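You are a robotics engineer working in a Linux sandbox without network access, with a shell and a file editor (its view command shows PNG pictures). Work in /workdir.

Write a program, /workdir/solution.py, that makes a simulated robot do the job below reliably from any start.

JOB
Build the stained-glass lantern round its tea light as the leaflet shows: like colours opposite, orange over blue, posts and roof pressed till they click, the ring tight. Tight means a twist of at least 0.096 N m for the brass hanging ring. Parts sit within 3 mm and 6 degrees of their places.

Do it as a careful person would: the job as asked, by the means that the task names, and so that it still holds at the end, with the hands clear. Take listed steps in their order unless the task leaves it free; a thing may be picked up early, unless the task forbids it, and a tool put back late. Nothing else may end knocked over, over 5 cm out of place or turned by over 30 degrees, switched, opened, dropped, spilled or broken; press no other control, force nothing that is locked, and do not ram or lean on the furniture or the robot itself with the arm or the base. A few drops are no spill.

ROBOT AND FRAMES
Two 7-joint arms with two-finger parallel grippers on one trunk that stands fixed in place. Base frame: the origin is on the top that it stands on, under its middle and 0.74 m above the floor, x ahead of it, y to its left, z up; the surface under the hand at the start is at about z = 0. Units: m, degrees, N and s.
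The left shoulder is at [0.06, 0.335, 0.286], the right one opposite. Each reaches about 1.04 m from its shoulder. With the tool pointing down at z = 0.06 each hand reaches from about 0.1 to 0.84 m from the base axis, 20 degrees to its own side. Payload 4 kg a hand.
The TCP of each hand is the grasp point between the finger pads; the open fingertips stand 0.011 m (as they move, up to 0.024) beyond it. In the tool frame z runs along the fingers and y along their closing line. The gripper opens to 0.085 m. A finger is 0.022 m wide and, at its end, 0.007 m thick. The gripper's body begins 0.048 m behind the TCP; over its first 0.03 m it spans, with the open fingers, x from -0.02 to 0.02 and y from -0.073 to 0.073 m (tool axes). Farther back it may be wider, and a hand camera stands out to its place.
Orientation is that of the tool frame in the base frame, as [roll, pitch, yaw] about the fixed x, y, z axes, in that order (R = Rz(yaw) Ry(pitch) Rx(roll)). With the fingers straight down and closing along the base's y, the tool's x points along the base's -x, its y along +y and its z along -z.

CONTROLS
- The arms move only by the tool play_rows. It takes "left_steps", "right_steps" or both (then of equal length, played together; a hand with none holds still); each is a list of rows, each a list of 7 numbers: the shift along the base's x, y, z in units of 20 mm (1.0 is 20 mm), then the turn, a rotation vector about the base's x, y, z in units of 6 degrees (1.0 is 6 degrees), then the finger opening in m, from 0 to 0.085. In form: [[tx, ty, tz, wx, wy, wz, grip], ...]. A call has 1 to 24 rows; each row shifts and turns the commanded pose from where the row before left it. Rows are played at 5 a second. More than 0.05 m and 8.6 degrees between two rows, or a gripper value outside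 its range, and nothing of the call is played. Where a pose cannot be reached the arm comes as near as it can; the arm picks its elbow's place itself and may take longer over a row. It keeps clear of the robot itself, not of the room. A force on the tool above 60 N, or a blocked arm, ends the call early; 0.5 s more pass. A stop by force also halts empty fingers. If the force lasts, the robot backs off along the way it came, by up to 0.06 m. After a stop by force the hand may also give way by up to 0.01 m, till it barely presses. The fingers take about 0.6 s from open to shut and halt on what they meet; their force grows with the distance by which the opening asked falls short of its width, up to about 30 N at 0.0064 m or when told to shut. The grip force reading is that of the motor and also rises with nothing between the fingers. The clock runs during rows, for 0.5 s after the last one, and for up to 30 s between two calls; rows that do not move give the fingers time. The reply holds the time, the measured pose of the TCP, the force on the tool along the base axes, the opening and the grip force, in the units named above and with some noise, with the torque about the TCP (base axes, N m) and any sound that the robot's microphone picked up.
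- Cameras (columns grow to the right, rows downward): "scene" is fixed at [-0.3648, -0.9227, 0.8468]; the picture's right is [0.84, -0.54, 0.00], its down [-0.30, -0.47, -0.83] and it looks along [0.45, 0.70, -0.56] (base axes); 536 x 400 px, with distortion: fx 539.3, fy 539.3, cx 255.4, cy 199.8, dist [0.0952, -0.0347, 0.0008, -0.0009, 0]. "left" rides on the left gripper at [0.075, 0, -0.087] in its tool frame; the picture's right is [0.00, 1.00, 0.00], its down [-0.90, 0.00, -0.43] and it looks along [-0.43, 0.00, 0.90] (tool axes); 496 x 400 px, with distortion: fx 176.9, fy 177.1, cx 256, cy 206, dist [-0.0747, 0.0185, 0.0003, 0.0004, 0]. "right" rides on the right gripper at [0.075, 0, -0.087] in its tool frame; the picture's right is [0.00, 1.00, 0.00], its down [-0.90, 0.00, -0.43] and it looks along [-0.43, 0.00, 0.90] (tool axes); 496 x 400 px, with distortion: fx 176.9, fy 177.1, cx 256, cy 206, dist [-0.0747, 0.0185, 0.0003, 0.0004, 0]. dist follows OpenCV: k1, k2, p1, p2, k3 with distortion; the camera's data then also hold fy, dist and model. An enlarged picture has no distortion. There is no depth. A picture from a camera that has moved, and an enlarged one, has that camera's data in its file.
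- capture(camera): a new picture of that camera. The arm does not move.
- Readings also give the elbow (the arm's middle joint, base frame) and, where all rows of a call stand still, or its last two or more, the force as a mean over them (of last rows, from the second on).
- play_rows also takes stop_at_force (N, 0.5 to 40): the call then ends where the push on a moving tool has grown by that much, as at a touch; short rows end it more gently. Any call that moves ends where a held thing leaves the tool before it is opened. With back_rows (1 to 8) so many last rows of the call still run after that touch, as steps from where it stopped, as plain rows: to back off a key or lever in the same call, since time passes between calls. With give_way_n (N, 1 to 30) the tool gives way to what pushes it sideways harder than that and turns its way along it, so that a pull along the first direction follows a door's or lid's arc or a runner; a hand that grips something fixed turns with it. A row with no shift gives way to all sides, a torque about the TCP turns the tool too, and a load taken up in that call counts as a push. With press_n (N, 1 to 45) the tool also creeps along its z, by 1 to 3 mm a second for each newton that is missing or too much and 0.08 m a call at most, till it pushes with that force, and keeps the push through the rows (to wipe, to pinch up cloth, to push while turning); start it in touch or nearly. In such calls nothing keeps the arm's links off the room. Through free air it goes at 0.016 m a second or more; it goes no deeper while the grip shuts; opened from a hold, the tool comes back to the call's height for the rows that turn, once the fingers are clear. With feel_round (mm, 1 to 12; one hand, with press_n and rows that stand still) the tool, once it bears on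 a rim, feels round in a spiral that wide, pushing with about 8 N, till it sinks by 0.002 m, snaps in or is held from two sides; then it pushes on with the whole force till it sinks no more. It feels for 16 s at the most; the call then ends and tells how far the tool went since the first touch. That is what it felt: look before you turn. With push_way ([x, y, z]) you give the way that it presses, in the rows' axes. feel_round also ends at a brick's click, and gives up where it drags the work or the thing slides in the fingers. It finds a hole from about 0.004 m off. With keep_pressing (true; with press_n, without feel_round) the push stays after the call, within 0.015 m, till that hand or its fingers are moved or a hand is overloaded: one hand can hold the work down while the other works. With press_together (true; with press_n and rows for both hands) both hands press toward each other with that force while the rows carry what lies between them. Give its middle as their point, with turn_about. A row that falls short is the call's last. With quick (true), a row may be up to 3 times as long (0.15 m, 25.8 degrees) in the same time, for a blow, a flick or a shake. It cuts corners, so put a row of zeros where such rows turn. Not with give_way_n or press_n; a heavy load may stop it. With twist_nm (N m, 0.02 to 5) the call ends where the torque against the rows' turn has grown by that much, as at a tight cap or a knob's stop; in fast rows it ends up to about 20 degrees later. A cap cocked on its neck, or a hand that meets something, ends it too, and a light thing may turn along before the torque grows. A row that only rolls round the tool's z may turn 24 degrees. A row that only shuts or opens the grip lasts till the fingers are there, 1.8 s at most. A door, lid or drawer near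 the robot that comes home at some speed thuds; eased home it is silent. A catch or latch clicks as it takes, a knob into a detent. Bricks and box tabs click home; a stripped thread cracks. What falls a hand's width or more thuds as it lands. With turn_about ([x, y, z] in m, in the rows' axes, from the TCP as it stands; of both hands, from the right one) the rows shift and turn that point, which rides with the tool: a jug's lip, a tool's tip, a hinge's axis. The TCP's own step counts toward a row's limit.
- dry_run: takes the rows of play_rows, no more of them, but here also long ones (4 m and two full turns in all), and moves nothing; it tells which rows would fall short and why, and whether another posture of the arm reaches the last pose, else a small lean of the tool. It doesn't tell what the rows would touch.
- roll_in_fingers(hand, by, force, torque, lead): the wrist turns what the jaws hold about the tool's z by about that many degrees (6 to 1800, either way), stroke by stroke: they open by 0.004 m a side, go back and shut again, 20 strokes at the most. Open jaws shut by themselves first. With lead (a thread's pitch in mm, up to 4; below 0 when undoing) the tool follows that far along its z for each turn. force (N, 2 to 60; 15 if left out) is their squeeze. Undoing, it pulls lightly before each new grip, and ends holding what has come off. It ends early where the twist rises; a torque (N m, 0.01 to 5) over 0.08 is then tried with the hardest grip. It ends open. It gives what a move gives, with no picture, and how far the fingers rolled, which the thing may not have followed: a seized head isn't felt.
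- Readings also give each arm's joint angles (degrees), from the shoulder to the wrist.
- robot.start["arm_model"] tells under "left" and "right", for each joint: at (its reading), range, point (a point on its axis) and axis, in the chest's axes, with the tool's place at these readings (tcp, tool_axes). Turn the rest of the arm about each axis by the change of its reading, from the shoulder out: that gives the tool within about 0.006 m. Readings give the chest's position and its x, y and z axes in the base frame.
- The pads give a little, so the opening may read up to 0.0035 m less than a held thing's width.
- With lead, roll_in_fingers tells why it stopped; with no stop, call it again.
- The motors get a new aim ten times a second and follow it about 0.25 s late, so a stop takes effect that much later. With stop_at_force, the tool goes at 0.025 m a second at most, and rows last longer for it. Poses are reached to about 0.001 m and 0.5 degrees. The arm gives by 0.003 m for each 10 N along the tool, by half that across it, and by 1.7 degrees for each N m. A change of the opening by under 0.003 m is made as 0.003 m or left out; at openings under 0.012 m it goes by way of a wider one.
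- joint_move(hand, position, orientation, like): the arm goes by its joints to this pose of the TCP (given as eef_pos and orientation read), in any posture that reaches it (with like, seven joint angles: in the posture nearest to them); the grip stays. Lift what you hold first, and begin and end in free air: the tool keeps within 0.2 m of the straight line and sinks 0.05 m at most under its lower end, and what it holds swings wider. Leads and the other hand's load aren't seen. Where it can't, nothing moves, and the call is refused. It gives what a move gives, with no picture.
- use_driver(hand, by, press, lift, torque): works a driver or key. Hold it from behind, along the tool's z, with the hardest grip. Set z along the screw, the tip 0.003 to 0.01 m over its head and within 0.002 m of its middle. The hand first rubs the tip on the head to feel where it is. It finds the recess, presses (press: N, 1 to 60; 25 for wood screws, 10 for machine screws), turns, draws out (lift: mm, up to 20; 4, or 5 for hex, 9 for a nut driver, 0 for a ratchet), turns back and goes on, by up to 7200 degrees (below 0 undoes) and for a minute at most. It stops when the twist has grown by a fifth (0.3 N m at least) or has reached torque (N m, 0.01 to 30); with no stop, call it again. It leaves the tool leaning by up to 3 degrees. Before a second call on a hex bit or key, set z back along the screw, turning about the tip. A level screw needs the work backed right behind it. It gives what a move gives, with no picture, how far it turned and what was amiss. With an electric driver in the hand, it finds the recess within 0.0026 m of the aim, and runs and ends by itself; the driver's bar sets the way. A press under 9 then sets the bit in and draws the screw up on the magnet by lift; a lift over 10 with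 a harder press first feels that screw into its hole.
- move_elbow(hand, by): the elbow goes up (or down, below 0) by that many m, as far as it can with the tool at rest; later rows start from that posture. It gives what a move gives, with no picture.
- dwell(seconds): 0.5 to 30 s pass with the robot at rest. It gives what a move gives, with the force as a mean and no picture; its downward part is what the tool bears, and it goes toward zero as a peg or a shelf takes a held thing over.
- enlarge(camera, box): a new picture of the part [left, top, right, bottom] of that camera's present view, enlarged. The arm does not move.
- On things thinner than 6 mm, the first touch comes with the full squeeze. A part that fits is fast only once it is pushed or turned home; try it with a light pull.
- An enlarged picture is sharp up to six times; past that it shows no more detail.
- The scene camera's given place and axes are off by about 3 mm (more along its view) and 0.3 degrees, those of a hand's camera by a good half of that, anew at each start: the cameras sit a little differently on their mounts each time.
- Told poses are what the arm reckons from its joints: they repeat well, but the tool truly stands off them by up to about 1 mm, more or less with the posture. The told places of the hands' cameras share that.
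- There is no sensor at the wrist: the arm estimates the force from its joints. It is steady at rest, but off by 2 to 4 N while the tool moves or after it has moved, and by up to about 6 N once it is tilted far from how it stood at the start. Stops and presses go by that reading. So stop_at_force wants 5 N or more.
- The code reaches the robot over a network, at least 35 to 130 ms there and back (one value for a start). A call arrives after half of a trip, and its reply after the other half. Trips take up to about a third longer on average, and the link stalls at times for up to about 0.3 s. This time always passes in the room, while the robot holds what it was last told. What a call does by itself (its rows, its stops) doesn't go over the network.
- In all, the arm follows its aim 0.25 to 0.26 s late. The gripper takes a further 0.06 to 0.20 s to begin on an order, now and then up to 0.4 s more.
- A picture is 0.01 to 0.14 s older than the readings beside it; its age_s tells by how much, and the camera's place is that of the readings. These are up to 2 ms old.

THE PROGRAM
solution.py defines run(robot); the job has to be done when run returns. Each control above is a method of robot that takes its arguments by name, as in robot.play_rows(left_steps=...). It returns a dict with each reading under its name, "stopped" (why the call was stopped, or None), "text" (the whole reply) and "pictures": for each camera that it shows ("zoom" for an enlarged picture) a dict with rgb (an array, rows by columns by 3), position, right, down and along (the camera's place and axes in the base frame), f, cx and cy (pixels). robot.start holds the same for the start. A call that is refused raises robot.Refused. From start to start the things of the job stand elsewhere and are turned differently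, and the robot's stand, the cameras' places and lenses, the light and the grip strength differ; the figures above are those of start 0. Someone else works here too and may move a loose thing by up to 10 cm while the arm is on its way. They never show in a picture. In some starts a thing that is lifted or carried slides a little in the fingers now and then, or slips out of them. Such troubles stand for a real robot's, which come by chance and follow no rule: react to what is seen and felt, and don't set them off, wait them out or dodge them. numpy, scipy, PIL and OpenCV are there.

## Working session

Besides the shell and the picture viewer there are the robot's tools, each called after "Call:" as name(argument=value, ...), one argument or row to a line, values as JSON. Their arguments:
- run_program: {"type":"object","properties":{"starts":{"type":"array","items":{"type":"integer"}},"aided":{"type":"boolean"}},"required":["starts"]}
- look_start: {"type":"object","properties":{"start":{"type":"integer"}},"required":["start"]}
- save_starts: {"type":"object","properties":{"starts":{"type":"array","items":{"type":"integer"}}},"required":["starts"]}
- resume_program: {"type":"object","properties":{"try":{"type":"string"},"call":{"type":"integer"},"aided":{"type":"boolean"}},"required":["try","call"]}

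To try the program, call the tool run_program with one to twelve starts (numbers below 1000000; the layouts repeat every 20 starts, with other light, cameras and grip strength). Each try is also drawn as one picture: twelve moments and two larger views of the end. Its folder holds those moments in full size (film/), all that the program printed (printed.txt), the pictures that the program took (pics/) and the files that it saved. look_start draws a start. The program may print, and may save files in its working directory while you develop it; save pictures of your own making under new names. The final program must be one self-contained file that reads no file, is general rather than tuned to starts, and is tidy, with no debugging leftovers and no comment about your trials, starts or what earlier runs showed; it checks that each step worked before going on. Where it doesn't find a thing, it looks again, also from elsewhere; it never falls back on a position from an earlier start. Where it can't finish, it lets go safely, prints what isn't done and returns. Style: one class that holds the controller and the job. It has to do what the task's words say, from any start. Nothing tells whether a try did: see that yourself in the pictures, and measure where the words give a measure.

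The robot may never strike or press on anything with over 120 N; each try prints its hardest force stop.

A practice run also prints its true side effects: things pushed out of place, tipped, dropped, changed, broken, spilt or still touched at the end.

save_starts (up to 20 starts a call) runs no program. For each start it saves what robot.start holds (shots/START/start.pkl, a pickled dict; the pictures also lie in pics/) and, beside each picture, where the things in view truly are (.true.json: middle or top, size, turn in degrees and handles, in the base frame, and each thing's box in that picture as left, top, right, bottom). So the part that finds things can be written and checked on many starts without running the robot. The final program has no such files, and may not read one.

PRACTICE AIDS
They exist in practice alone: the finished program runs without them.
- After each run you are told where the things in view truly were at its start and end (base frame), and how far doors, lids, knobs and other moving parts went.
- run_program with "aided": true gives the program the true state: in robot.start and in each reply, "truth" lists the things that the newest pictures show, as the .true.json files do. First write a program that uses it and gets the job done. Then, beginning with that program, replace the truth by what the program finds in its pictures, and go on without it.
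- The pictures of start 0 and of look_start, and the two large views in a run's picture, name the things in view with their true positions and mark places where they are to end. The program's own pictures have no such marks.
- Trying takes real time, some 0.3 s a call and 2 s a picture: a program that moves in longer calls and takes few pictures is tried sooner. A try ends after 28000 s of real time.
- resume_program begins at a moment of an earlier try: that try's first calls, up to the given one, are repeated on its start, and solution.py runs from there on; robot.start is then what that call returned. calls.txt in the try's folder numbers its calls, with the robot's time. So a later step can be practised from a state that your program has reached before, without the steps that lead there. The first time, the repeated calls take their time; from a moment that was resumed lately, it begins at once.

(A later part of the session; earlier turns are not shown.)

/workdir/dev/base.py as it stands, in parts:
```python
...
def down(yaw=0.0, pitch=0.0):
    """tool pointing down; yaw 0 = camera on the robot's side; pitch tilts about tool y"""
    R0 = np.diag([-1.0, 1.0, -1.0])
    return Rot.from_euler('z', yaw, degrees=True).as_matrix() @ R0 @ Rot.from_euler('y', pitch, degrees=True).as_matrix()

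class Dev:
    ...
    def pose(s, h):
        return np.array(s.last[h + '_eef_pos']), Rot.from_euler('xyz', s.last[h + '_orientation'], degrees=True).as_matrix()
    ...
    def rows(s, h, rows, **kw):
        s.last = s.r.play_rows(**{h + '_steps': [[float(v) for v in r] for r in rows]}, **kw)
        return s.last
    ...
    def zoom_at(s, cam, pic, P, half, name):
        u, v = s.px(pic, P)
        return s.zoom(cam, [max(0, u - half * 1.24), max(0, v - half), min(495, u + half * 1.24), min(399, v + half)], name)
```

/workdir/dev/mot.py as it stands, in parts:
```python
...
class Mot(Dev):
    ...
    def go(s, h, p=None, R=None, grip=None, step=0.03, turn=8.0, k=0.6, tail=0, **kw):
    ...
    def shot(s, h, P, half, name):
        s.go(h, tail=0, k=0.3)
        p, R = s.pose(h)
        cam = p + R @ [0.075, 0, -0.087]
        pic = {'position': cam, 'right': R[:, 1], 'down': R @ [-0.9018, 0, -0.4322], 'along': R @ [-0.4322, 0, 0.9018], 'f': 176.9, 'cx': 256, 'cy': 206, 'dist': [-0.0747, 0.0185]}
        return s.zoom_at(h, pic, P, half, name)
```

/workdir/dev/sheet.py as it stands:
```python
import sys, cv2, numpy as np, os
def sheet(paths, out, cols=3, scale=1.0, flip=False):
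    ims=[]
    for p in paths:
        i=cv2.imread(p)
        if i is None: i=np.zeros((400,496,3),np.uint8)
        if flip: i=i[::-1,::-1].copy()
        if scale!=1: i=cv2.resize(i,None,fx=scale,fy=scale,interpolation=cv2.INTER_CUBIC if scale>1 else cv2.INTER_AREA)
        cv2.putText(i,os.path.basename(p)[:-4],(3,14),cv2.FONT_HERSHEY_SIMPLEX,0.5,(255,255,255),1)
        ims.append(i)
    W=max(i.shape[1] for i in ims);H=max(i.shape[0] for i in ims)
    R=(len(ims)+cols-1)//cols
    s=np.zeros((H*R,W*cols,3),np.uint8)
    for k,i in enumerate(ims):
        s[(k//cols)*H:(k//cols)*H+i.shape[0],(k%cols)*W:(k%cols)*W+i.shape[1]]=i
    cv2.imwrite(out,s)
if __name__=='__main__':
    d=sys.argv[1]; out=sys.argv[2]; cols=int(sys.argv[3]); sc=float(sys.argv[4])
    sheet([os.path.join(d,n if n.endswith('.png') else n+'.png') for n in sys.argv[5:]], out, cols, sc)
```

```bash
cd /workdir; ls -la --time-style=full-iso runs | tail -8
```

```text
drwxr-xr-x  4 agent agent 4096 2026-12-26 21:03:22.700455162 +0000 008_start0
drwxr-xr-x  4 agent agent 4096 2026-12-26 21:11:47.616476458 +0000 009_start0
drwxr-xr-x  4 agent agent 4096 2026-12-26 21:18:47.700494177 +0000 010_start101
drwxr-xr-x  4 agent agent 4096 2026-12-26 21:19:44.232496561 +0000 010_start102
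drwxr-xr-x  4 agent agent 4096 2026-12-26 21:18:47.220494157 +0000 010_start103
drwxr-xr-x  4 agent agent 4096 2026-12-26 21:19:44.136496557 +0000 010_start104
drwxr-xr-x  4 agent agent 4096 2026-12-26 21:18:47.480494168 +0000 010_start105
drwxr-xr-x  4 agent agent 4096 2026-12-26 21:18:50.720494304 +0000 010_start106
```

```bash
cd /workdir; python3 - <<'E'
import sys; sys.path.insert(0,'dev')
from sheet import sheet
R=[f'runs/010_start{s}' for s in range(101,107)]
sheet([f'{r}/sv_{h}.png' for r in R for h in ('right','left')],'/tmp/a.png',4,1.0)
sheet([f'{r}/{n}.png' for n in ('tips_left','post','post2','ring','base','roof') for r in R],'/tmp/b.png',6,0.66)
E
```

```text
(no output)
```

View /tmp/a.png

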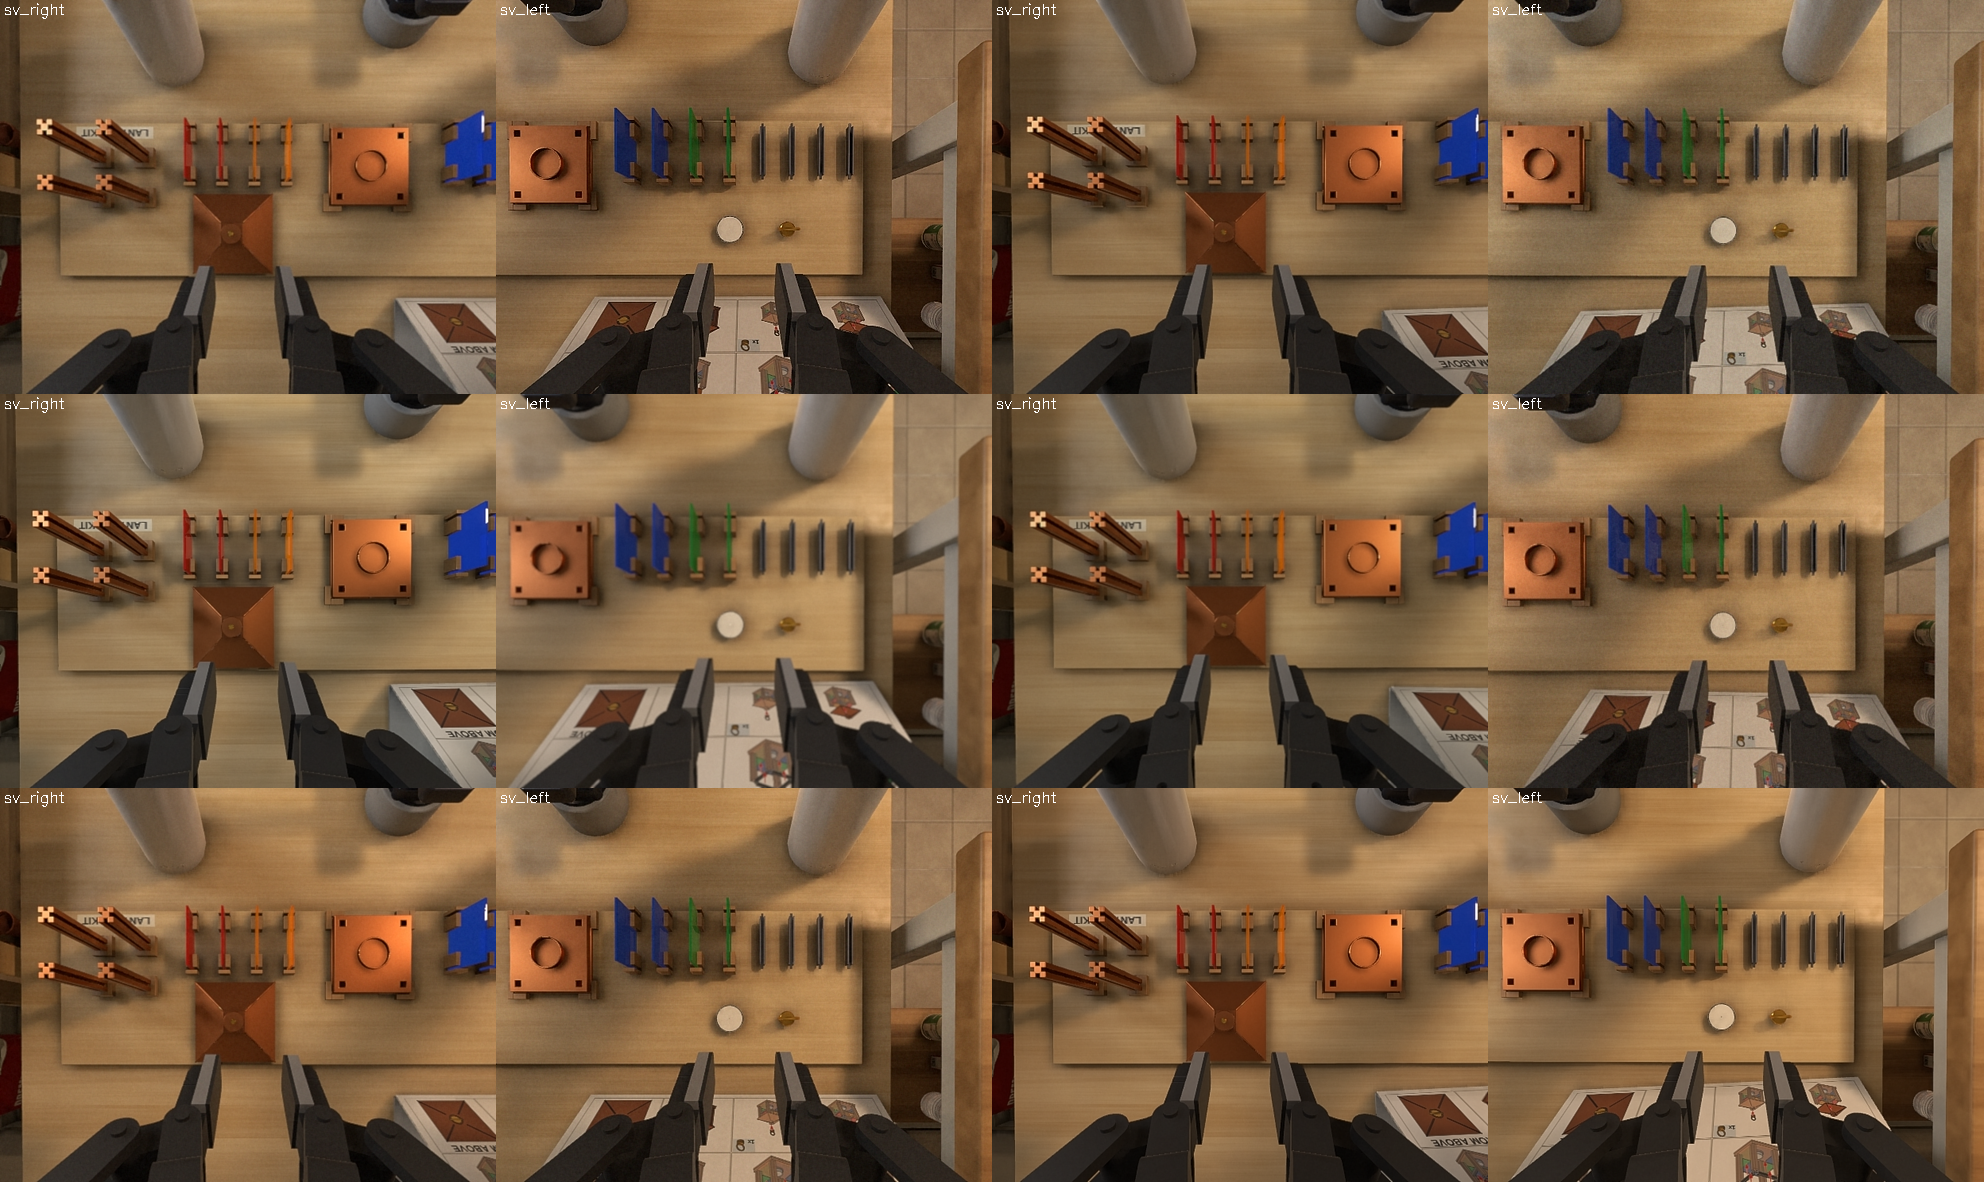

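View /tmp/b.png

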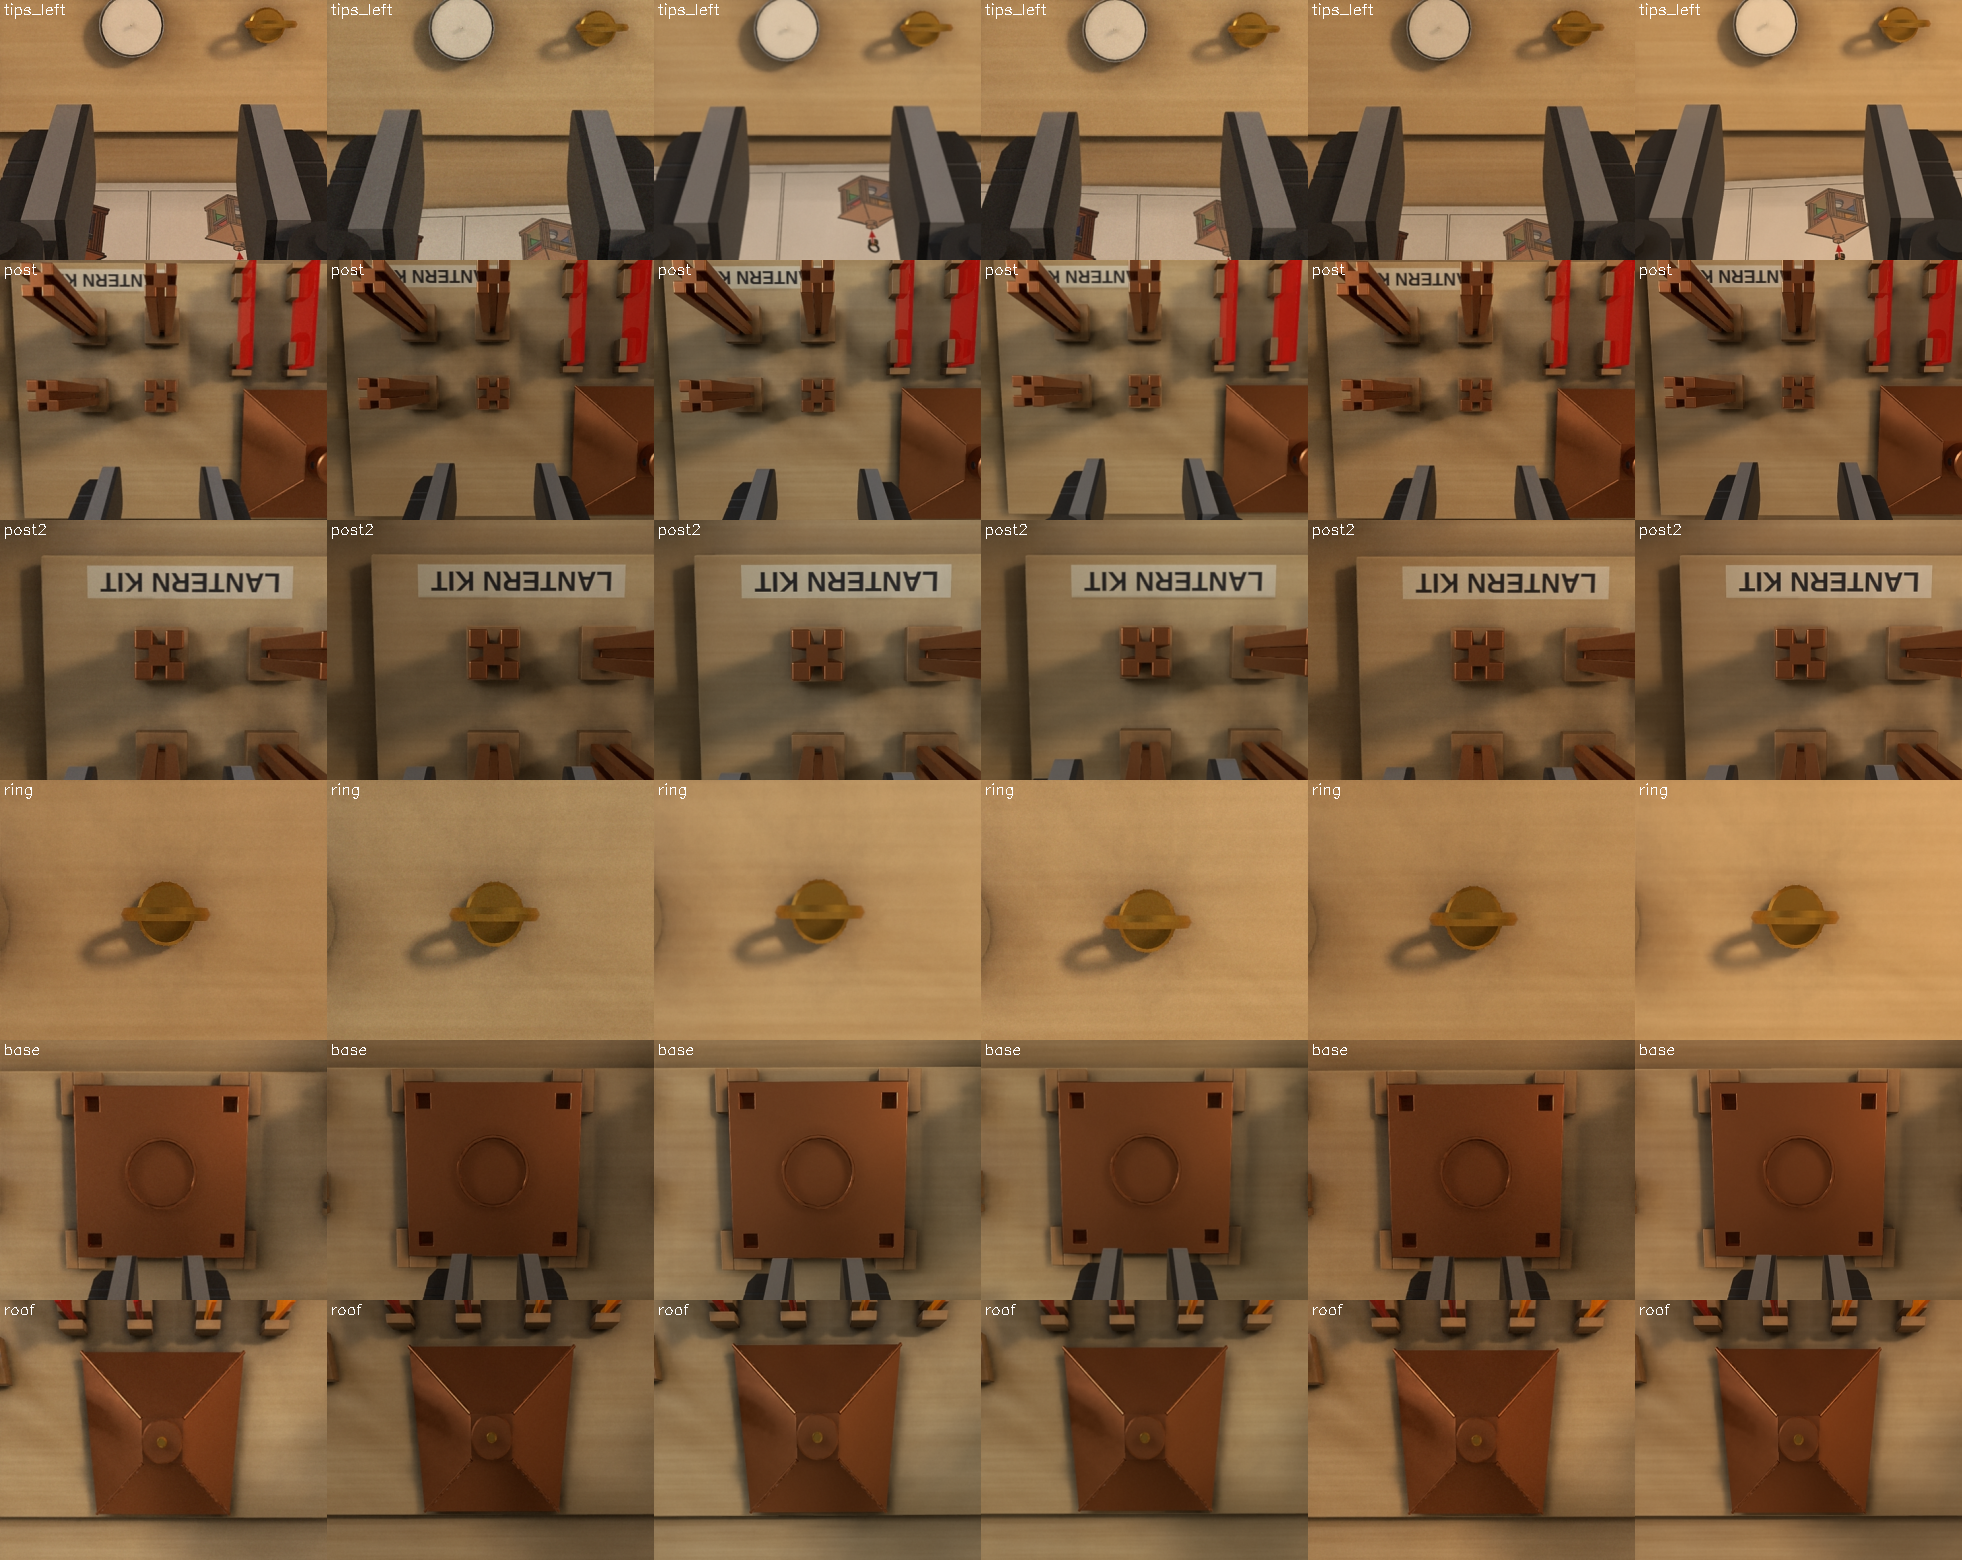

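```bash
cd /workdir; cat > dev/e9.py <<'E'
def log(d, h, tag=''):
    L = d.last
    print(tag, 't', L['t'], np.round(np.array(L[h + '_eef_pos']) * 1000, 1), L[h + '_orientation'], 'F', L[h + '_wrist_force'], 'T', L[h + '_torque'], 'op', L[h + '_opening'], 'q7', L[h + '_joint angles'][6], L.get('heard') or '', L['stopped'] or '')
def run(robot):
    d = Mot(robot); h = 'left'
    d.grip[h] = 0.0; d.grip['right'] = 0.045
    log(d, h, 'start')
    d.go(h, [0.231, -0.05, 0.2165], k=0); log(d, h, 'touch')
    for i in range(6):
        d.rows(h, [[0, 0, 0, 0, 0, -2.5, 0]] * 2, press_n=6); log(d, h, 'turn')
    d.aim[h] = d.pose(h)
    d.shot(h, [0.231, -0.05, 0.19], 40, 's0')
    p = d.pose(h)[0]
    d.go(h, p + Z * 0.002, k=0, tail=2); log(d, h, 'pull')
    d.go(h, p, k=0); log(d, h, 'back')
    for stroke in range(7):
        d.go(h, grip=0.042, k=0); log(d, h, 'open')
        d.rows(h, [[0, 0, 0, 0, 0, 3.75, 0.042]] * 8); log(d, h, 'back')
        d.aim[h] = d.pose(h)
        d.shot(h, [0.231, -0.05, 0.19], 40, f's{stroke + 1}')
        d.go(h, grip=0.0, k=0); log(d, h, 'shut')
        for i in range(6):
            d.rows(h, [[0, 0, 0, 0, 0, -2.5, 0]] * 2, press_n=4, twist_nm=0.4); log(d, h, 'turn')
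            if d.last['stopped'] or d.last.get('heard'): return
        d.aim[h] = d.pose(h)
E
cat dev/base.py dev/mot.py dev/e9.py > solution.py
```

```text
(no output)
```

Call:
resume_program(
  try="009_start0",
  call=251,
  aided=true,
)

```text
start 0: the program ran to its end; ended at 315 s after 40 calls; force stops 0; side effects: gl ring is still touched; picture: runs/011_start0/film.png
truly, at the start (base frame, m): white tea light middle [0.32, 0.2, 0.023], turned -90.0 degrees; tall blue pane middle [0.213, 0.065, 0.045], turned 0.0 degrees; grey glazing bar middle [0.213, 0.245, 0.028], turned 0.0 degrees; short orange pane middle [0.213, -0.165, 0.035], turned 0.0 degrees; tall blue pane middle [0.213, 0.11, 0.045], turned 0.0 degrees; grey glazing bar middle [0.213, 0.285, 0.028], turned 0.0 degrees; short orange pane middle [0.213, -0.21, 0.035], turned 0.0 degrees; tall green pane middle [0.213, 0.155, 0.045], turned 0.0 degrees; grey glazing bar middle [0.213, 0.325, 0.028], turned 0.0 degrees; short red pane middle [0.213, -0.255, 0.035], turned 0.0 degrees; tall green pane middle [0.213, 0.2, 0.045], turned 0.0 degrees; grey glazing bar middle [0.213, 0.365, 0.028], turned 0.0 degrees; short red pane middle [0.213, -0.3, 0.035], turned 0.0 degrees; grooved lantern post middle [0.273, -0.365, 0.073], turned -90.0 degrees; grooved lantern post middle [0.273, -0.425, 0.073], turned -90.0 degrees; grooved lantern post middle [0.217, -0.365, 0.073], turned -90.0 degrees
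truly, at the end (base frame, m): white tea light middle [0.231, -0.05, 0.037], turned -90.0 degrees; tall blue pane middle [0.213, 0.065, 0.045], turned 0.0 degrees; grey glazing bar middle [0.213, 0.245, 0.028], turned 0.0 degrees; short orange pane middle [0.213, -0.165, 0.035], turned 0.0 degrees; tall blue pane middle [0.213, 0.11, 0.045], turned 0.0 degrees; grey glazing bar middle [0.213, 0.285, 0.028], turned 0.0 degrees; short orange pane middle [0.213, -0.21, 0.035], turned 0.0 degrees; tall green pane middle [0.213, 0.155, 0.045], turned 0.0 degrees; grey glazing bar middle [0.213, 0.325, 0.028], turned 0.0 degrees; short red pane middle [0.213, -0.255, 0.035], turned 0.0 degrees; tall green pane middle [0.213, 0.2, 0.045], turned 0.0 degrees; grey glazing bar middle [0.213, 0.365, 0.028], turned 0.0 degrees; short red pane middle [0.213, -0.3, 0.035], turned 0.0 degrees; grooved lantern post middle [0.273, -0.008, 0.077], turned -90.0 degrees; grooved lantern post middle [0.273, -0.092, 0.077], turned -90.0 degrees; grooved lantern post middle [0.189, -0.008, 0.077], turned -90.0 degrees
 0.1, -0.3] F [0.8, 2.3, 2.1] T [0.03, 0.05, -0.04] op 0.0209 q7 -20.7  
turn t 281.2 [231.9 -50.9 213.4] [-179.9, 0.1, -30.1] F [1.2, 1.3, 4.6] T [0.02, 0.2, -0.04] op 0.0209 q7 2.8  
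turn t 282.6 [231.1 -51.3 213.5] [180.0, 0.1, -60.5] F [-0.2, -1.4, 3.4] T [0.1, 0.27, -0.03] op 0.0209 q7 26.6  
turn t 284.0 [230.4 -51.2 213.6] [-179.9, -0.1, -90.4] F [-2.6, -1.5, 3.5] T [-0.32, -0.05, -0.13] op 0.0209 q7 50.3  
turn t 285.4 [230.  -51.  213.5] [-179.9, -0.2, -120.1] F [-2.3, 0.8, 3.7] T [-0.2, 0.26, -0.03] op 0.0209 q7 74.8  
turn t 286.7 [229.5 -50.6 213.2] [-179.9, -0.3, -150.3] F [-2.5, 1.2, 4.7] T [0.17, 0.07, -0.18] op 0.0209 q7 100.5  
turn t 288.2 [230.3 -49.8 213.3] [-179.8, -0.3, 179.7] F [-4.9, 2.2, 3.6] T [-0.04, -0.15, -0.02] op 0.0209 q7 126.6  
open t 290.2 [229.5 -49.7 213. ] [-179.8, -0.2, 179.4] F [-1.0, 1.9, 0.1] T [-0.11, -0.21, 0.06] op 0.042 q7 126.6  
back t 293.5 [232.  -50.3 212.4] [179.9, -0.2, 0.0] F [1.2, 2.0, -0.1] T [-0.24, 0.18, -0.09] op 0.042 q7 -20.8  
shut t 296.0 [232.2 -50.1 212.4] [180.0, -0.1, -0.2] F [1.1, 2.8, 0.1] T [-0.19, 0.12, -0.12] op 0.0209 q7 -20.6  
turn t 297.4 [231.7 -50.7 212.3] [-180.0, -0.2, -30.0] F [1.1, 0.6, 4.9] T [0.08, -0.01, 0.11] op 0.0209 q7 2.9  
turn t 298.7 [231.2 -51.2 212.2] [179.9, -0.2, -60.0] F [-1.1, 0.7, 5.2] T [-0.03, 0.03, -0.04] op 0.0209 q7 26.5  
turn t 300.1 [230.4 -51.6 212. ] [-179.9, -0.2, -90.1] F [-2.5, -1.9, 2.9] T [-0.11, 0.09, 0.0] op 0.0209 q7 50.3  
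turn t 301.4 [229.8 -51.2 211.8] [-180.0, -0.2, -120.2] F [-2.9, -0.2, 4.4] T [-0.09, 0.21, -0.01] op 0.0209 q7 75.0  
turn t 302.8 [230.  -50.6 212. ] [179.9, -0.4, -150.4] F [-4.5, 2.2, 4.9] T [-0.01, -0.1, -0.27] op 0.0209 q7 100.9  
turn t 304.9 [229.4 -49.9 212. ] [-179.8, -0.3, 179.7] F [-3.4, 2.4, 3.5] T [-0.08, -0.05, -0.14] op 0.0209 q7 126.6  
open t 306.3 [229.4 -49.7 211.8] [-179.8, -0.3, 179.5] F [0.6, 1.8, 0.8] T [-0.12, 0.1, -0.16] op 0.042 q7 126.7  
back t 309.6 [231.2 -50.3 210.6] [179.9, -0.2, -0.1] F [0.1, 0.6, 0.0] T [0.12, -0.05, 0.13] op 0.042 q7 -20.6  
shut t 311.7 [231.5 -49.9 210.6] [180.0, -0.1, -0.3] F [-0.2, 2.4, 0.1] T [0.05, 0.0, 0.05] op 0.0209 q7 -20.4  
turn t 313.1 [231.4 -50.4 210.5] [-180.0, -0.1, -30.0] F [-0.4, 2.5, 3.4] T [0.06, 0.08, -0.25] op 0.0209 q7 3.1  
turn t 314.8 [231.  -50.8 210.4] [-179.9, 0.0, -60.3] F [-0.7, 0.8, 0.8] T [0.02, -0.12, 0.17] op 0.0209 q7 26.7  stopped in row 2 (left hand): the torque grew by the amount asked; the commanded pose is now the measured one
```

```bash
cd /workdir; cut -c1-200 runs/011_start0/printed.txt | head -22; python3 dev/sheet.py runs/011_start0 /tmp/a.png 4 0.9 s0 s1 s2 s3; tail -45 runs/011_start0/calls.txt | tr '\n' ';'
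```

```text
start t 261.9 [230.8 -49.6 217.9] [-179.9, 0.1, -0.3] F [0.7, 1.2, 0.2] T [-0.12, 0.28, 0.06] op 0.0209 q7 -67.4  
touch t 262.7 [230.9 -49.8 217.1] [-179.9, 0.2, -0.3] F [-1.3, 2.7, 1.7] T [-0.03, 0.25, 0.09] op 0.0209 q7 -67.3  
turn t 264.1 [230.7 -49.9 216.9] [-179.9, 0.2, -30.1] F [-2.5, 4.1, 5.4] T [-0.18, 0.01, -0.08] op 0.0209 q7 -40.3  
turn t 265.4 [230.6 -49.9 216.8] [-179.9, 0.0, -60.0] F [-3.5, 2.8, 7.2] T [0.24, -0.1, -0.08] op 0.0209 q7 -13.3  
turn t 266.8 [230.7 -49.9 216.7] [-180.0, 0.0, -90.0] F [-1.4, 4.3, 5.9] T [-0.27, 0.18, -0.14] op 0.0209 q7 13.7  
turn t 268.1 [230.7 -49.9 216.6] [180.0, 0.0, -119.9] F [-2.6, 3.5, 3.7] T [-0.07, -0.01, -0.15] op 0.0209 q7 40.3  
turn t 269.5 [230.4 -49.9 216.3] [180.0, 0.0, -150.0] F [-2.3, 2.7, 5.4] T [0.16, 0.0, -0.05] op 0.0209 q7 66.6  
turn t 270.8 [230.4 -49.9 216.2] [-180.0, 0.0, 179.8] F [-2.0, 3.7, 7.0] T [0.01, 0.07, 0.0] op 0.0209 q7 92.4  
pull t 272.9 [230.4 -50.  216.2] [-180.0, 0.0, 179.8] F [-1.7, 2.7, 3.3] T [-0.03, 0.02, -0.01] op 0.0209 q7 92.4  
back t 273.6 [230.4 -50.  216.2] [-180.0, 0.0, 179.8] F [-1.9, 4.1, 8.2] T [0.02, 0.07, 0.0] op 0.0209 q7 92.4  
open t 275.2 [230.4 -49.9 216.2] [-180.0, 0.1, 179.8] F [1.1, 1.1, 0.5] T [-0.03, -0.01, -0.03] op 0.042 q7 92.4  
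back t 278.1 [231.8 -50.7 213.8] [-180.0, 0.0, 0.0] F [1.5, 1.4, 2.0] T [-0.07, 0.06, -0.14] op 0.042 q7 -20.9  
shut t 279.9 [232.1 -50.2 213.7] [-179.9, 0.1, -0.3] F [0.8, 2.3, 2.1] T [0.03, 0.05, -0.04] op 0.0209 q7 -20.7  
turn t 281.2 [231.9 -50.9 213.4] [-179.9, 0.1, -30.1] F [1.2, 1.3, 4.6] T [0.02, 0.2, -0.04] op 0.0209 q7 2.8  
turn t 282.6 [231.1 -51.3 213.5] [180.0, 0.1, -60.5] F [-0.2, -1.4, 3.4] T [0.1, 0.27, -0.03] op 0.0209 q7 26.6  
turn t 284.0 [230.4 -51.2 213.6] [-179.9, -0.1, -90.4] F [-2.6, -1.5, 3.5] T [-0.32, -0.05, -0.13] op 0.0209 q7 50.3  
turn t 285.4 [230.  -51.  213.5] [-179.9, -0.2, -120.1] F [-2.3, 0.8, 3.7] T [-0.2, 0.26, -0.03] op 0.0209 q7 74.8  
turn t 286.7 [229.5 -50.6 213.2] [-179.9, -0.3, -150.3] F [-2.5, 1.2, 4.7] T [0.17, 0.07, -0.18] op 0.0209 q7 100.5  
turn t 288.2 [230.3 -49.8 213.3] [-179.8, -0.3, 179.7] F [-4.9, 2.2, 3.6] T [-0.04, -0.15, -0.02] op 0.0209 q7 126.6  
open t 290.2 [229.5 -49.7 213. ] [-179.8, -0.2, 179.4] F [-1.0, 1.9, 0.1] T [-0.11, -0.21, 0.06] op 0.042 q7 126.6  
back t 293.5 [232.  -50.3 212.4] [179.9, -0.2, 0.0] F [1.2, 2.0, -0.1] T [-0.24, 0.18, -0.09] op 0.042 q7 -20.8  
shut t 296.0 [232.2 -50.1 212.4] [180.0, -0.1, -0.2] F [1.1, 2.8, 0.1] T [-0.19, 0.12, -0.12] op 0.0209 q7 -20.6  
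247 254.7 s play_rows;248 255.9 s play_rows;249 257.9 s play_rows;250 261.1 s play_rows;251 261.9 s play_rows;252 262.7 s play_rows;253 264.1 s play_rows;254 265.4 s play_rows;255 266.8 s play_rows;256 268.1 s play_rows;257 269.5 s play_rows;258 270.8 s play_rows;259 271.6 s play_rows;260 271.6 s enlarge;261 272.9 s play_rows;262 273.6 s play_rows;263 275.2 s play_rows;264 278.1 s play_rows;265 278.8 s play_rows;266 278.9 s enlarge;267 279.9 s play_rows;268 281.2 s play_rows;269 282.6 s play_rows;270 284.0 s play_rows;271 285.4 s play_rows;272 286.7 s play_rows;273 288.2 s play_rows;274 290.2 s play_rows;275 293.5 s play_rows;276 294.3 s play_rows;277 294.3 s enlarge;278 296.0 s play_rows;279 297.4 s play_rows;280 298.7 s play_rows;281 300.1 s play_rows;282 301.4 s play_rows;283 302.8 s play_rows;284 304.9 s play_rows;285 306.3 s play_rows;286 309.6 s play_rows;287 310.3 s play_rows;288 310.5 s enlarge;289 311.7 s play_rows;290 313.1 s play_rows;291 314.8 s play_rows;
```

View /tmp/a.png

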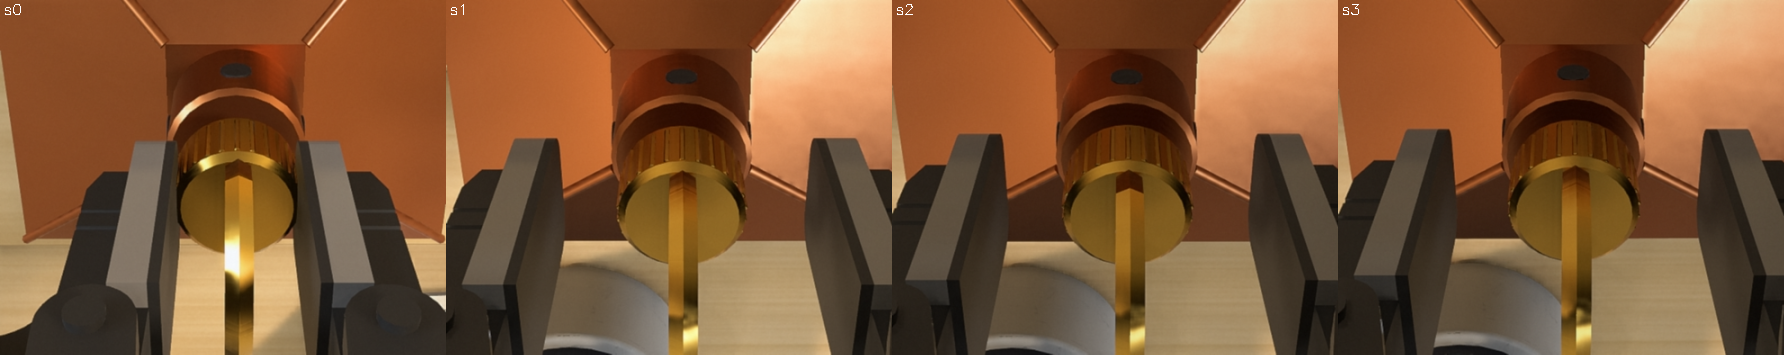

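View /workdir/runs/011_start0/film.png

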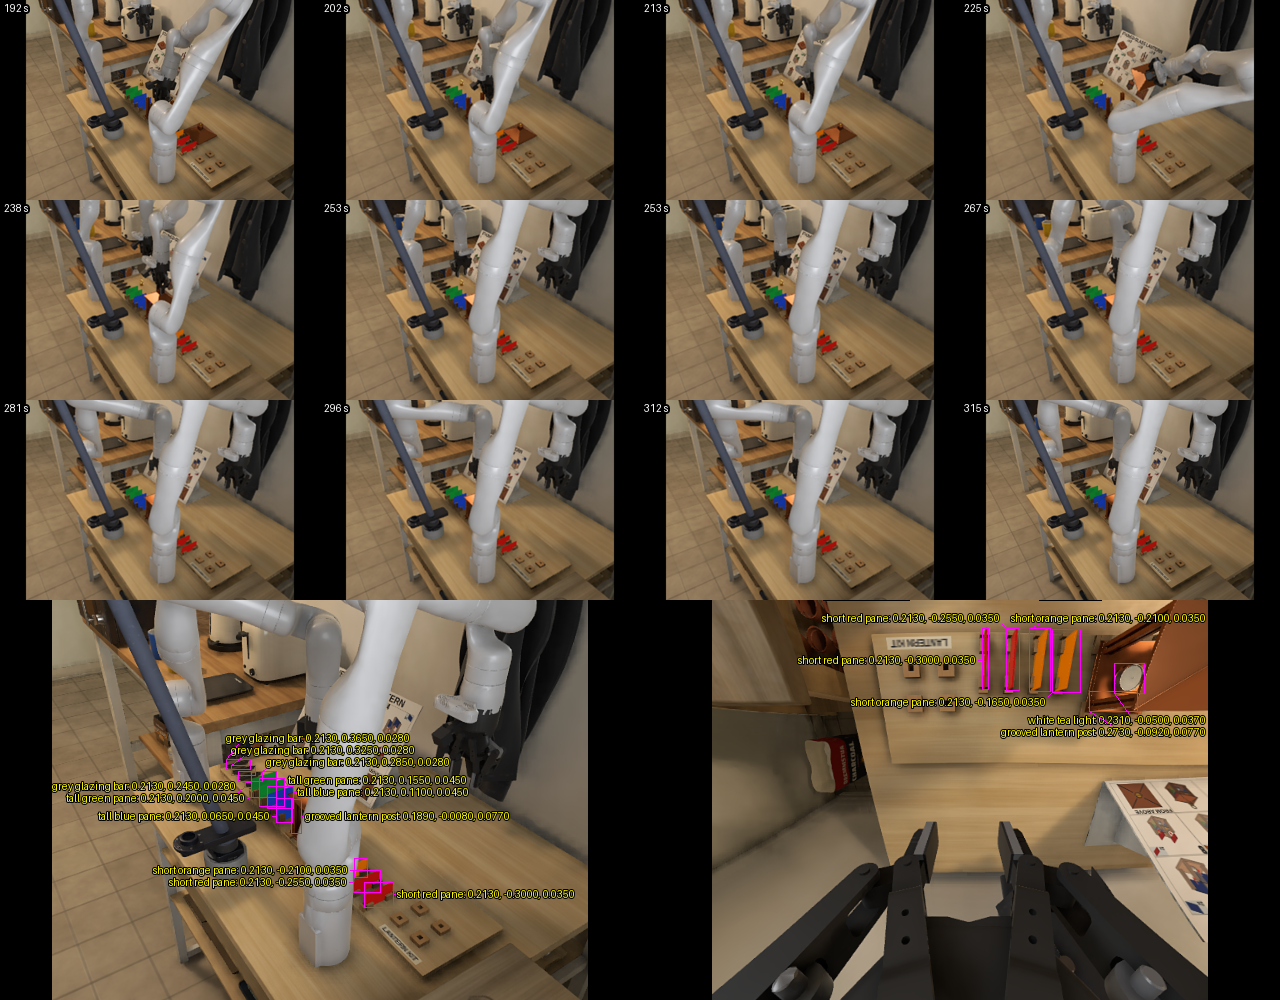

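```bash
cd /workdir; cat > dev/e9.py <<'E'
def log(d, h, tag=''):
    L = d.last
    print(tag, 't', L['t'], np.round(np.array(L[h + '_eef_pos']) * 1000, 1), L[h + '_orientation'], 'F', L[h + '_wrist_force'], 'T', L[h + '_torque'], 'op', L[h + '_opening'], 'q7', L[h + '_joint angles'][6], L.get('heard') or '', (L['stopped'] or '')[:40])
def side(d, name):
    h = 'right'
    p, R = d.pose(h)
    pic = {'position': p + R @ [0.075, 0, -0.087], 'right': R[:, 1], 'down': R @ [-0.9018, 0, -0.4322], 'along': R @ [-0.4322, 0, 0.9018], 'f': 176.9, 'cx': 256, 'cy': 206, 'dist': [-0.0747, 0.0185]}
    d.zoom_at(h, pic, [0.231, -0.05, 0.19], 33, name)
def run(robot):
    d = Mot(robot); h = 'left'
    d.grip[h] = 0.0; d.grip['right'] = 0.045
    d.go('right', [0.33, -0.2, 0.2], Rot.from_euler('x', 75, degrees=True).as_matrix() @ down(0, 0), grip=0.06); log(d, 'right')
    log(d, h, 'start'); side(d, 'v0')
    z = 0.2155
    d.go(h, [0.231, -0.05, z], k=0); log(d, h, 'touch')
    for stroke in range(14):
        d.rows(h, [[0, 0, -0.75 / 12 / 20, 0, 0, -2.5, 0]] * 12, twist_nm=0.3); log(d, h, 'turn')
        side(d, f'v{stroke + 1}')
        if d.last['stopped'] or d.last.get('heard'): break
        d.rows(h, [[0, 0, 0, 0, 0, 0, 0.042]] + [[0, 0, 0, 0, 0, 3.75, 0.042]] * 8 + [[0, 0, 0, 0, 0, 0, 0.0]]); log(d, h, 'regrip')
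    for i in range(25):
        d.rows(h, [[0, 0, 0, 0, 0, -0.25 if i < 15 else -1.0, 0]] + [[0] * 7] * 2); log(d, h, 'step')
        if d.last.get('heard') or abs(d.last[h + '_torque'][2]) > 1.5: break
    side(d, 'end')
E
cat dev/base.py dev/mot.py dev/e9.py > solution.py
```

```text
(no output)
```

Call:
resume_program(
  try="009_start0",
  call=251,
  aided=true,
)

```text
start 0: the program ran to its end; ended at 385 s after 60 calls; force stops 0; side effects: gl ring is still touched; picture: runs/012_start0/film.png
truly, at the start (base frame, m): white tea light middle [0.32, 0.2, 0.023], turned -90.0 degrees; tall blue pane middle [0.213, 0.065, 0.045], turned 0.0 degrees; grey glazing bar middle [0.213, 0.245, 0.028], turned 0.0 degrees; short orange pane middle [0.213, -0.165, 0.035], turned 0.0 degrees; tall blue pane middle [0.213, 0.11, 0.045], turned 0.0 degrees; grey glazing bar middle [0.213, 0.285, 0.028], turned 0.0 degrees; short orange pane middle [0.213, -0.21, 0.035], turned 0.0 degrees; tall green pane middle [0.213, 0.155, 0.045], turned 0.0 degrees; grey glazing bar middle [0.213, 0.325, 0.028], turned 0.0 degrees; short red pane middle [0.213, -0.255, 0.035], turned 0.0 degrees; tall green pane middle [0.213, 0.2, 0.045], turned 0.0 degrees; grey glazing bar middle [0.213, 0.365, 0.028], turned 0.0 degrees; short red pane middle [0.213, -0.3, 0.035], turned 0.0 degrees; grooved lantern post middle [0.273, -0.365, 0.073], turned -90.0 degrees; grooved lantern post middle [0.273, -0.425, 0.073], turned -90.0 degrees; grooved lantern post middle [0.217, -0.365, 0.073], turned -90.0 degrees
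truly, at the end (base frame, m): white tea light middle [0.231, -0.05, 0.037], turned -90.0 degrees; tall blue pane middle [0.213, 0.065, 0.045], turned 0.0 degrees; grey glazing bar middle [0.213, 0.245, 0.028], turned 0.0 degrees; short orange pane middle [0.213, -0.165, 0.035], turned 0.0 degrees; tall blue pane middle [0.213, 0.11, 0.045], turned 0.0 degrees; grey glazing bar middle [0.213, 0.285, 0.028], turned 0.0 degrees; short orange pane middle [0.213, -0.21, 0.035], turned 0.0 degrees; tall green pane middle [0.213, 0.155, 0.045], turned 0.0 degrees; grey glazing bar middle [0.213, 0.325, 0.028], turned 0.0 degrees; short red pane middle [0.213, -0.255, 0.035], turned 0.0 degrees; tall green pane middle [0.213, 0.2, 0.045], turned 0.0 degrees; grey glazing bar middle [0.213, 0.365, 0.028], turned 0.0 degrees; short red pane middle [0.213, -0.3, 0.035], turned 0.0 degrees; grooved lantern post middle [0.273, -0.012, 0.079], turned -91.0 degrees; grooved lantern post middle [0.27, -0.094, 0.078], turned -90.0 degrees; grooved lantern post middle [0.191, -0.008, 0.079], turned -91.0 degrees
 op 0.0209 q7 82.4  stopped in row 12 (left hand): the torqu
step t 361.4 [229.  -50.7 205.4] [-180.0, -0.3, -173.1] F [-0.5, 1.5, 0.4] T [0.02, -0.14, 0.17] op 0.0209 q7 83.2  
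step t 362.5 [229.  -50.7 205.4] [-180.0, -0.3, -174.5] F [-0.4, 0.8, 0.4] T [0.22, -0.12, 0.22] op 0.0209 q7 84.4  
step t 363.7 [228.9 -50.6 205.4] [180.0, -0.4, -176.1] F [-0.7, 0.9, 0.5] T [0.09, -0.03, 0.07] op 0.0209 q7 85.7  
step t 364.9 [229.1 -50.6 205.4] [180.0, -0.4, -177.7] F [0.4, 0.6, 0.3] T [0.14, 0.08, 0.3] op 0.0209 q7 87.1  
step t 366.0 [229.1 -50.5 205.4] [180.0, -0.3, -179.3] F [0.1, 1.2, 0.2] T [0.0, -0.1, 0.29] op 0.0209 q7 88.4  
step t 367.2 [229.1 -50.5 205.4] [-180.0, -0.3, 179.1] F [-0.2, 1.4, 0.2] T [-0.09, -0.15, 0.19] op 0.0209 q7 89.7  
step t 368.4 [229.  -50.4 205.4] [-180.0, -0.3, 177.7] F [0.2, 1.0, 0.2] T [-0.08, 0.03, 0.13] op 0.0209 q7 90.9  
step t 369.5 [228.9 -50.4 205.4] [180.0, -0.3, 176.3] F [0.0, 0.9, 0.5] T [0.01, 0.15, 0.06] op 0.0209 q7 92.0  
step t 370.7 [229.2 -50.4 205.4] [-180.0, -0.3, 174.5] F [0.6, 0.9, 0.2] T [0.1, 0.05, 0.1] op 0.0209 q7 93.6  
step t 371.9 [229.1 -50.4 205.4] [180.0, -0.3, 173.2] F [0.1, 1.1, 0.1] T [0.01, 0.06, 0.18] op 0.0209 q7 94.6  
step t 373.0 [229.1 -50.3 205.4] [-180.0, -0.3, 171.7] F [-0.1, 0.9, 0.4] T [-0.02, -0.03, 0.07] op 0.0209 q7 95.9  
step t 374.2 [229.4 -50.4 205.4] [179.9, -0.4, 170.3] F [-1.2, 2.3, 0.9] T [0.1, -0.02, 0.11] op 0.0209 q7 97.1  
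step t 375.4 [229.4 -50.3 205.3] [179.9, -0.4, 168.9] F [1.1, 3.1, 0.8] T [0.02, -0.06, 0.25] op 0.0205 q7 98.3  
step t 376.6 [229.6 -50.3 205.3] [179.8, -0.3, 167.4] F [1.1, 3.6, 0.8] T [0.01, -0.21, 0.22] op 0.0205 q7 99.5  
step t 377.7 [229.9 -50.4 205.3] [179.7, -0.3, 165.8] F [0.8, 3.6, 1.1] T [-0.13, -0.24, 0.29] op 0.0205 q7 100.7  
step t 378.9 [229.6 -50.2 205.3] [179.9, -0.3, 159.9] F [0.9, 2.2, 0.0] T [0.16, -0.36, 0.12] op 0.0209 q7 105.6  
step t 380.1 [229.3 -50.4 205.4] [179.7, -0.3, 153.8] F [1.0, 4.0, -0.1] T [0.09, -0.17, 0.15] op 0.0209 q7 110.5  
step t 381.2 [229.3 -50.1 205.4] [179.8, -0.4, 148.0] F [1.6, 3.9, -0.2] T [-0.23, 0.29, 0.29] op 0.0205 q7 115.4  
step t 382.4 [228.9 -49.8 205.5] [180.0, -0.5, 141.9] F [0.3, 4.3, 0.4] T [0.15, -0.27, 0.2] op 0.0209 q7 120.5  
step t 383.6 [228.7 -50.1 205.7] [179.9, -0.3, 136.4] F [-0.4, 5.0, 0.3] T [-0.08, -0.05, 0.51] op 0.0211 q7 124.7  
step t 384.7 [229.4 -51.1 206.9] [179.7, -0.2, 129.4] F [-0.2, 1.7, 2.9] T [-0.09, -0.2, -0.07] op 0.0211 q7 130.4 pop, pop, pop, pop, pop
```

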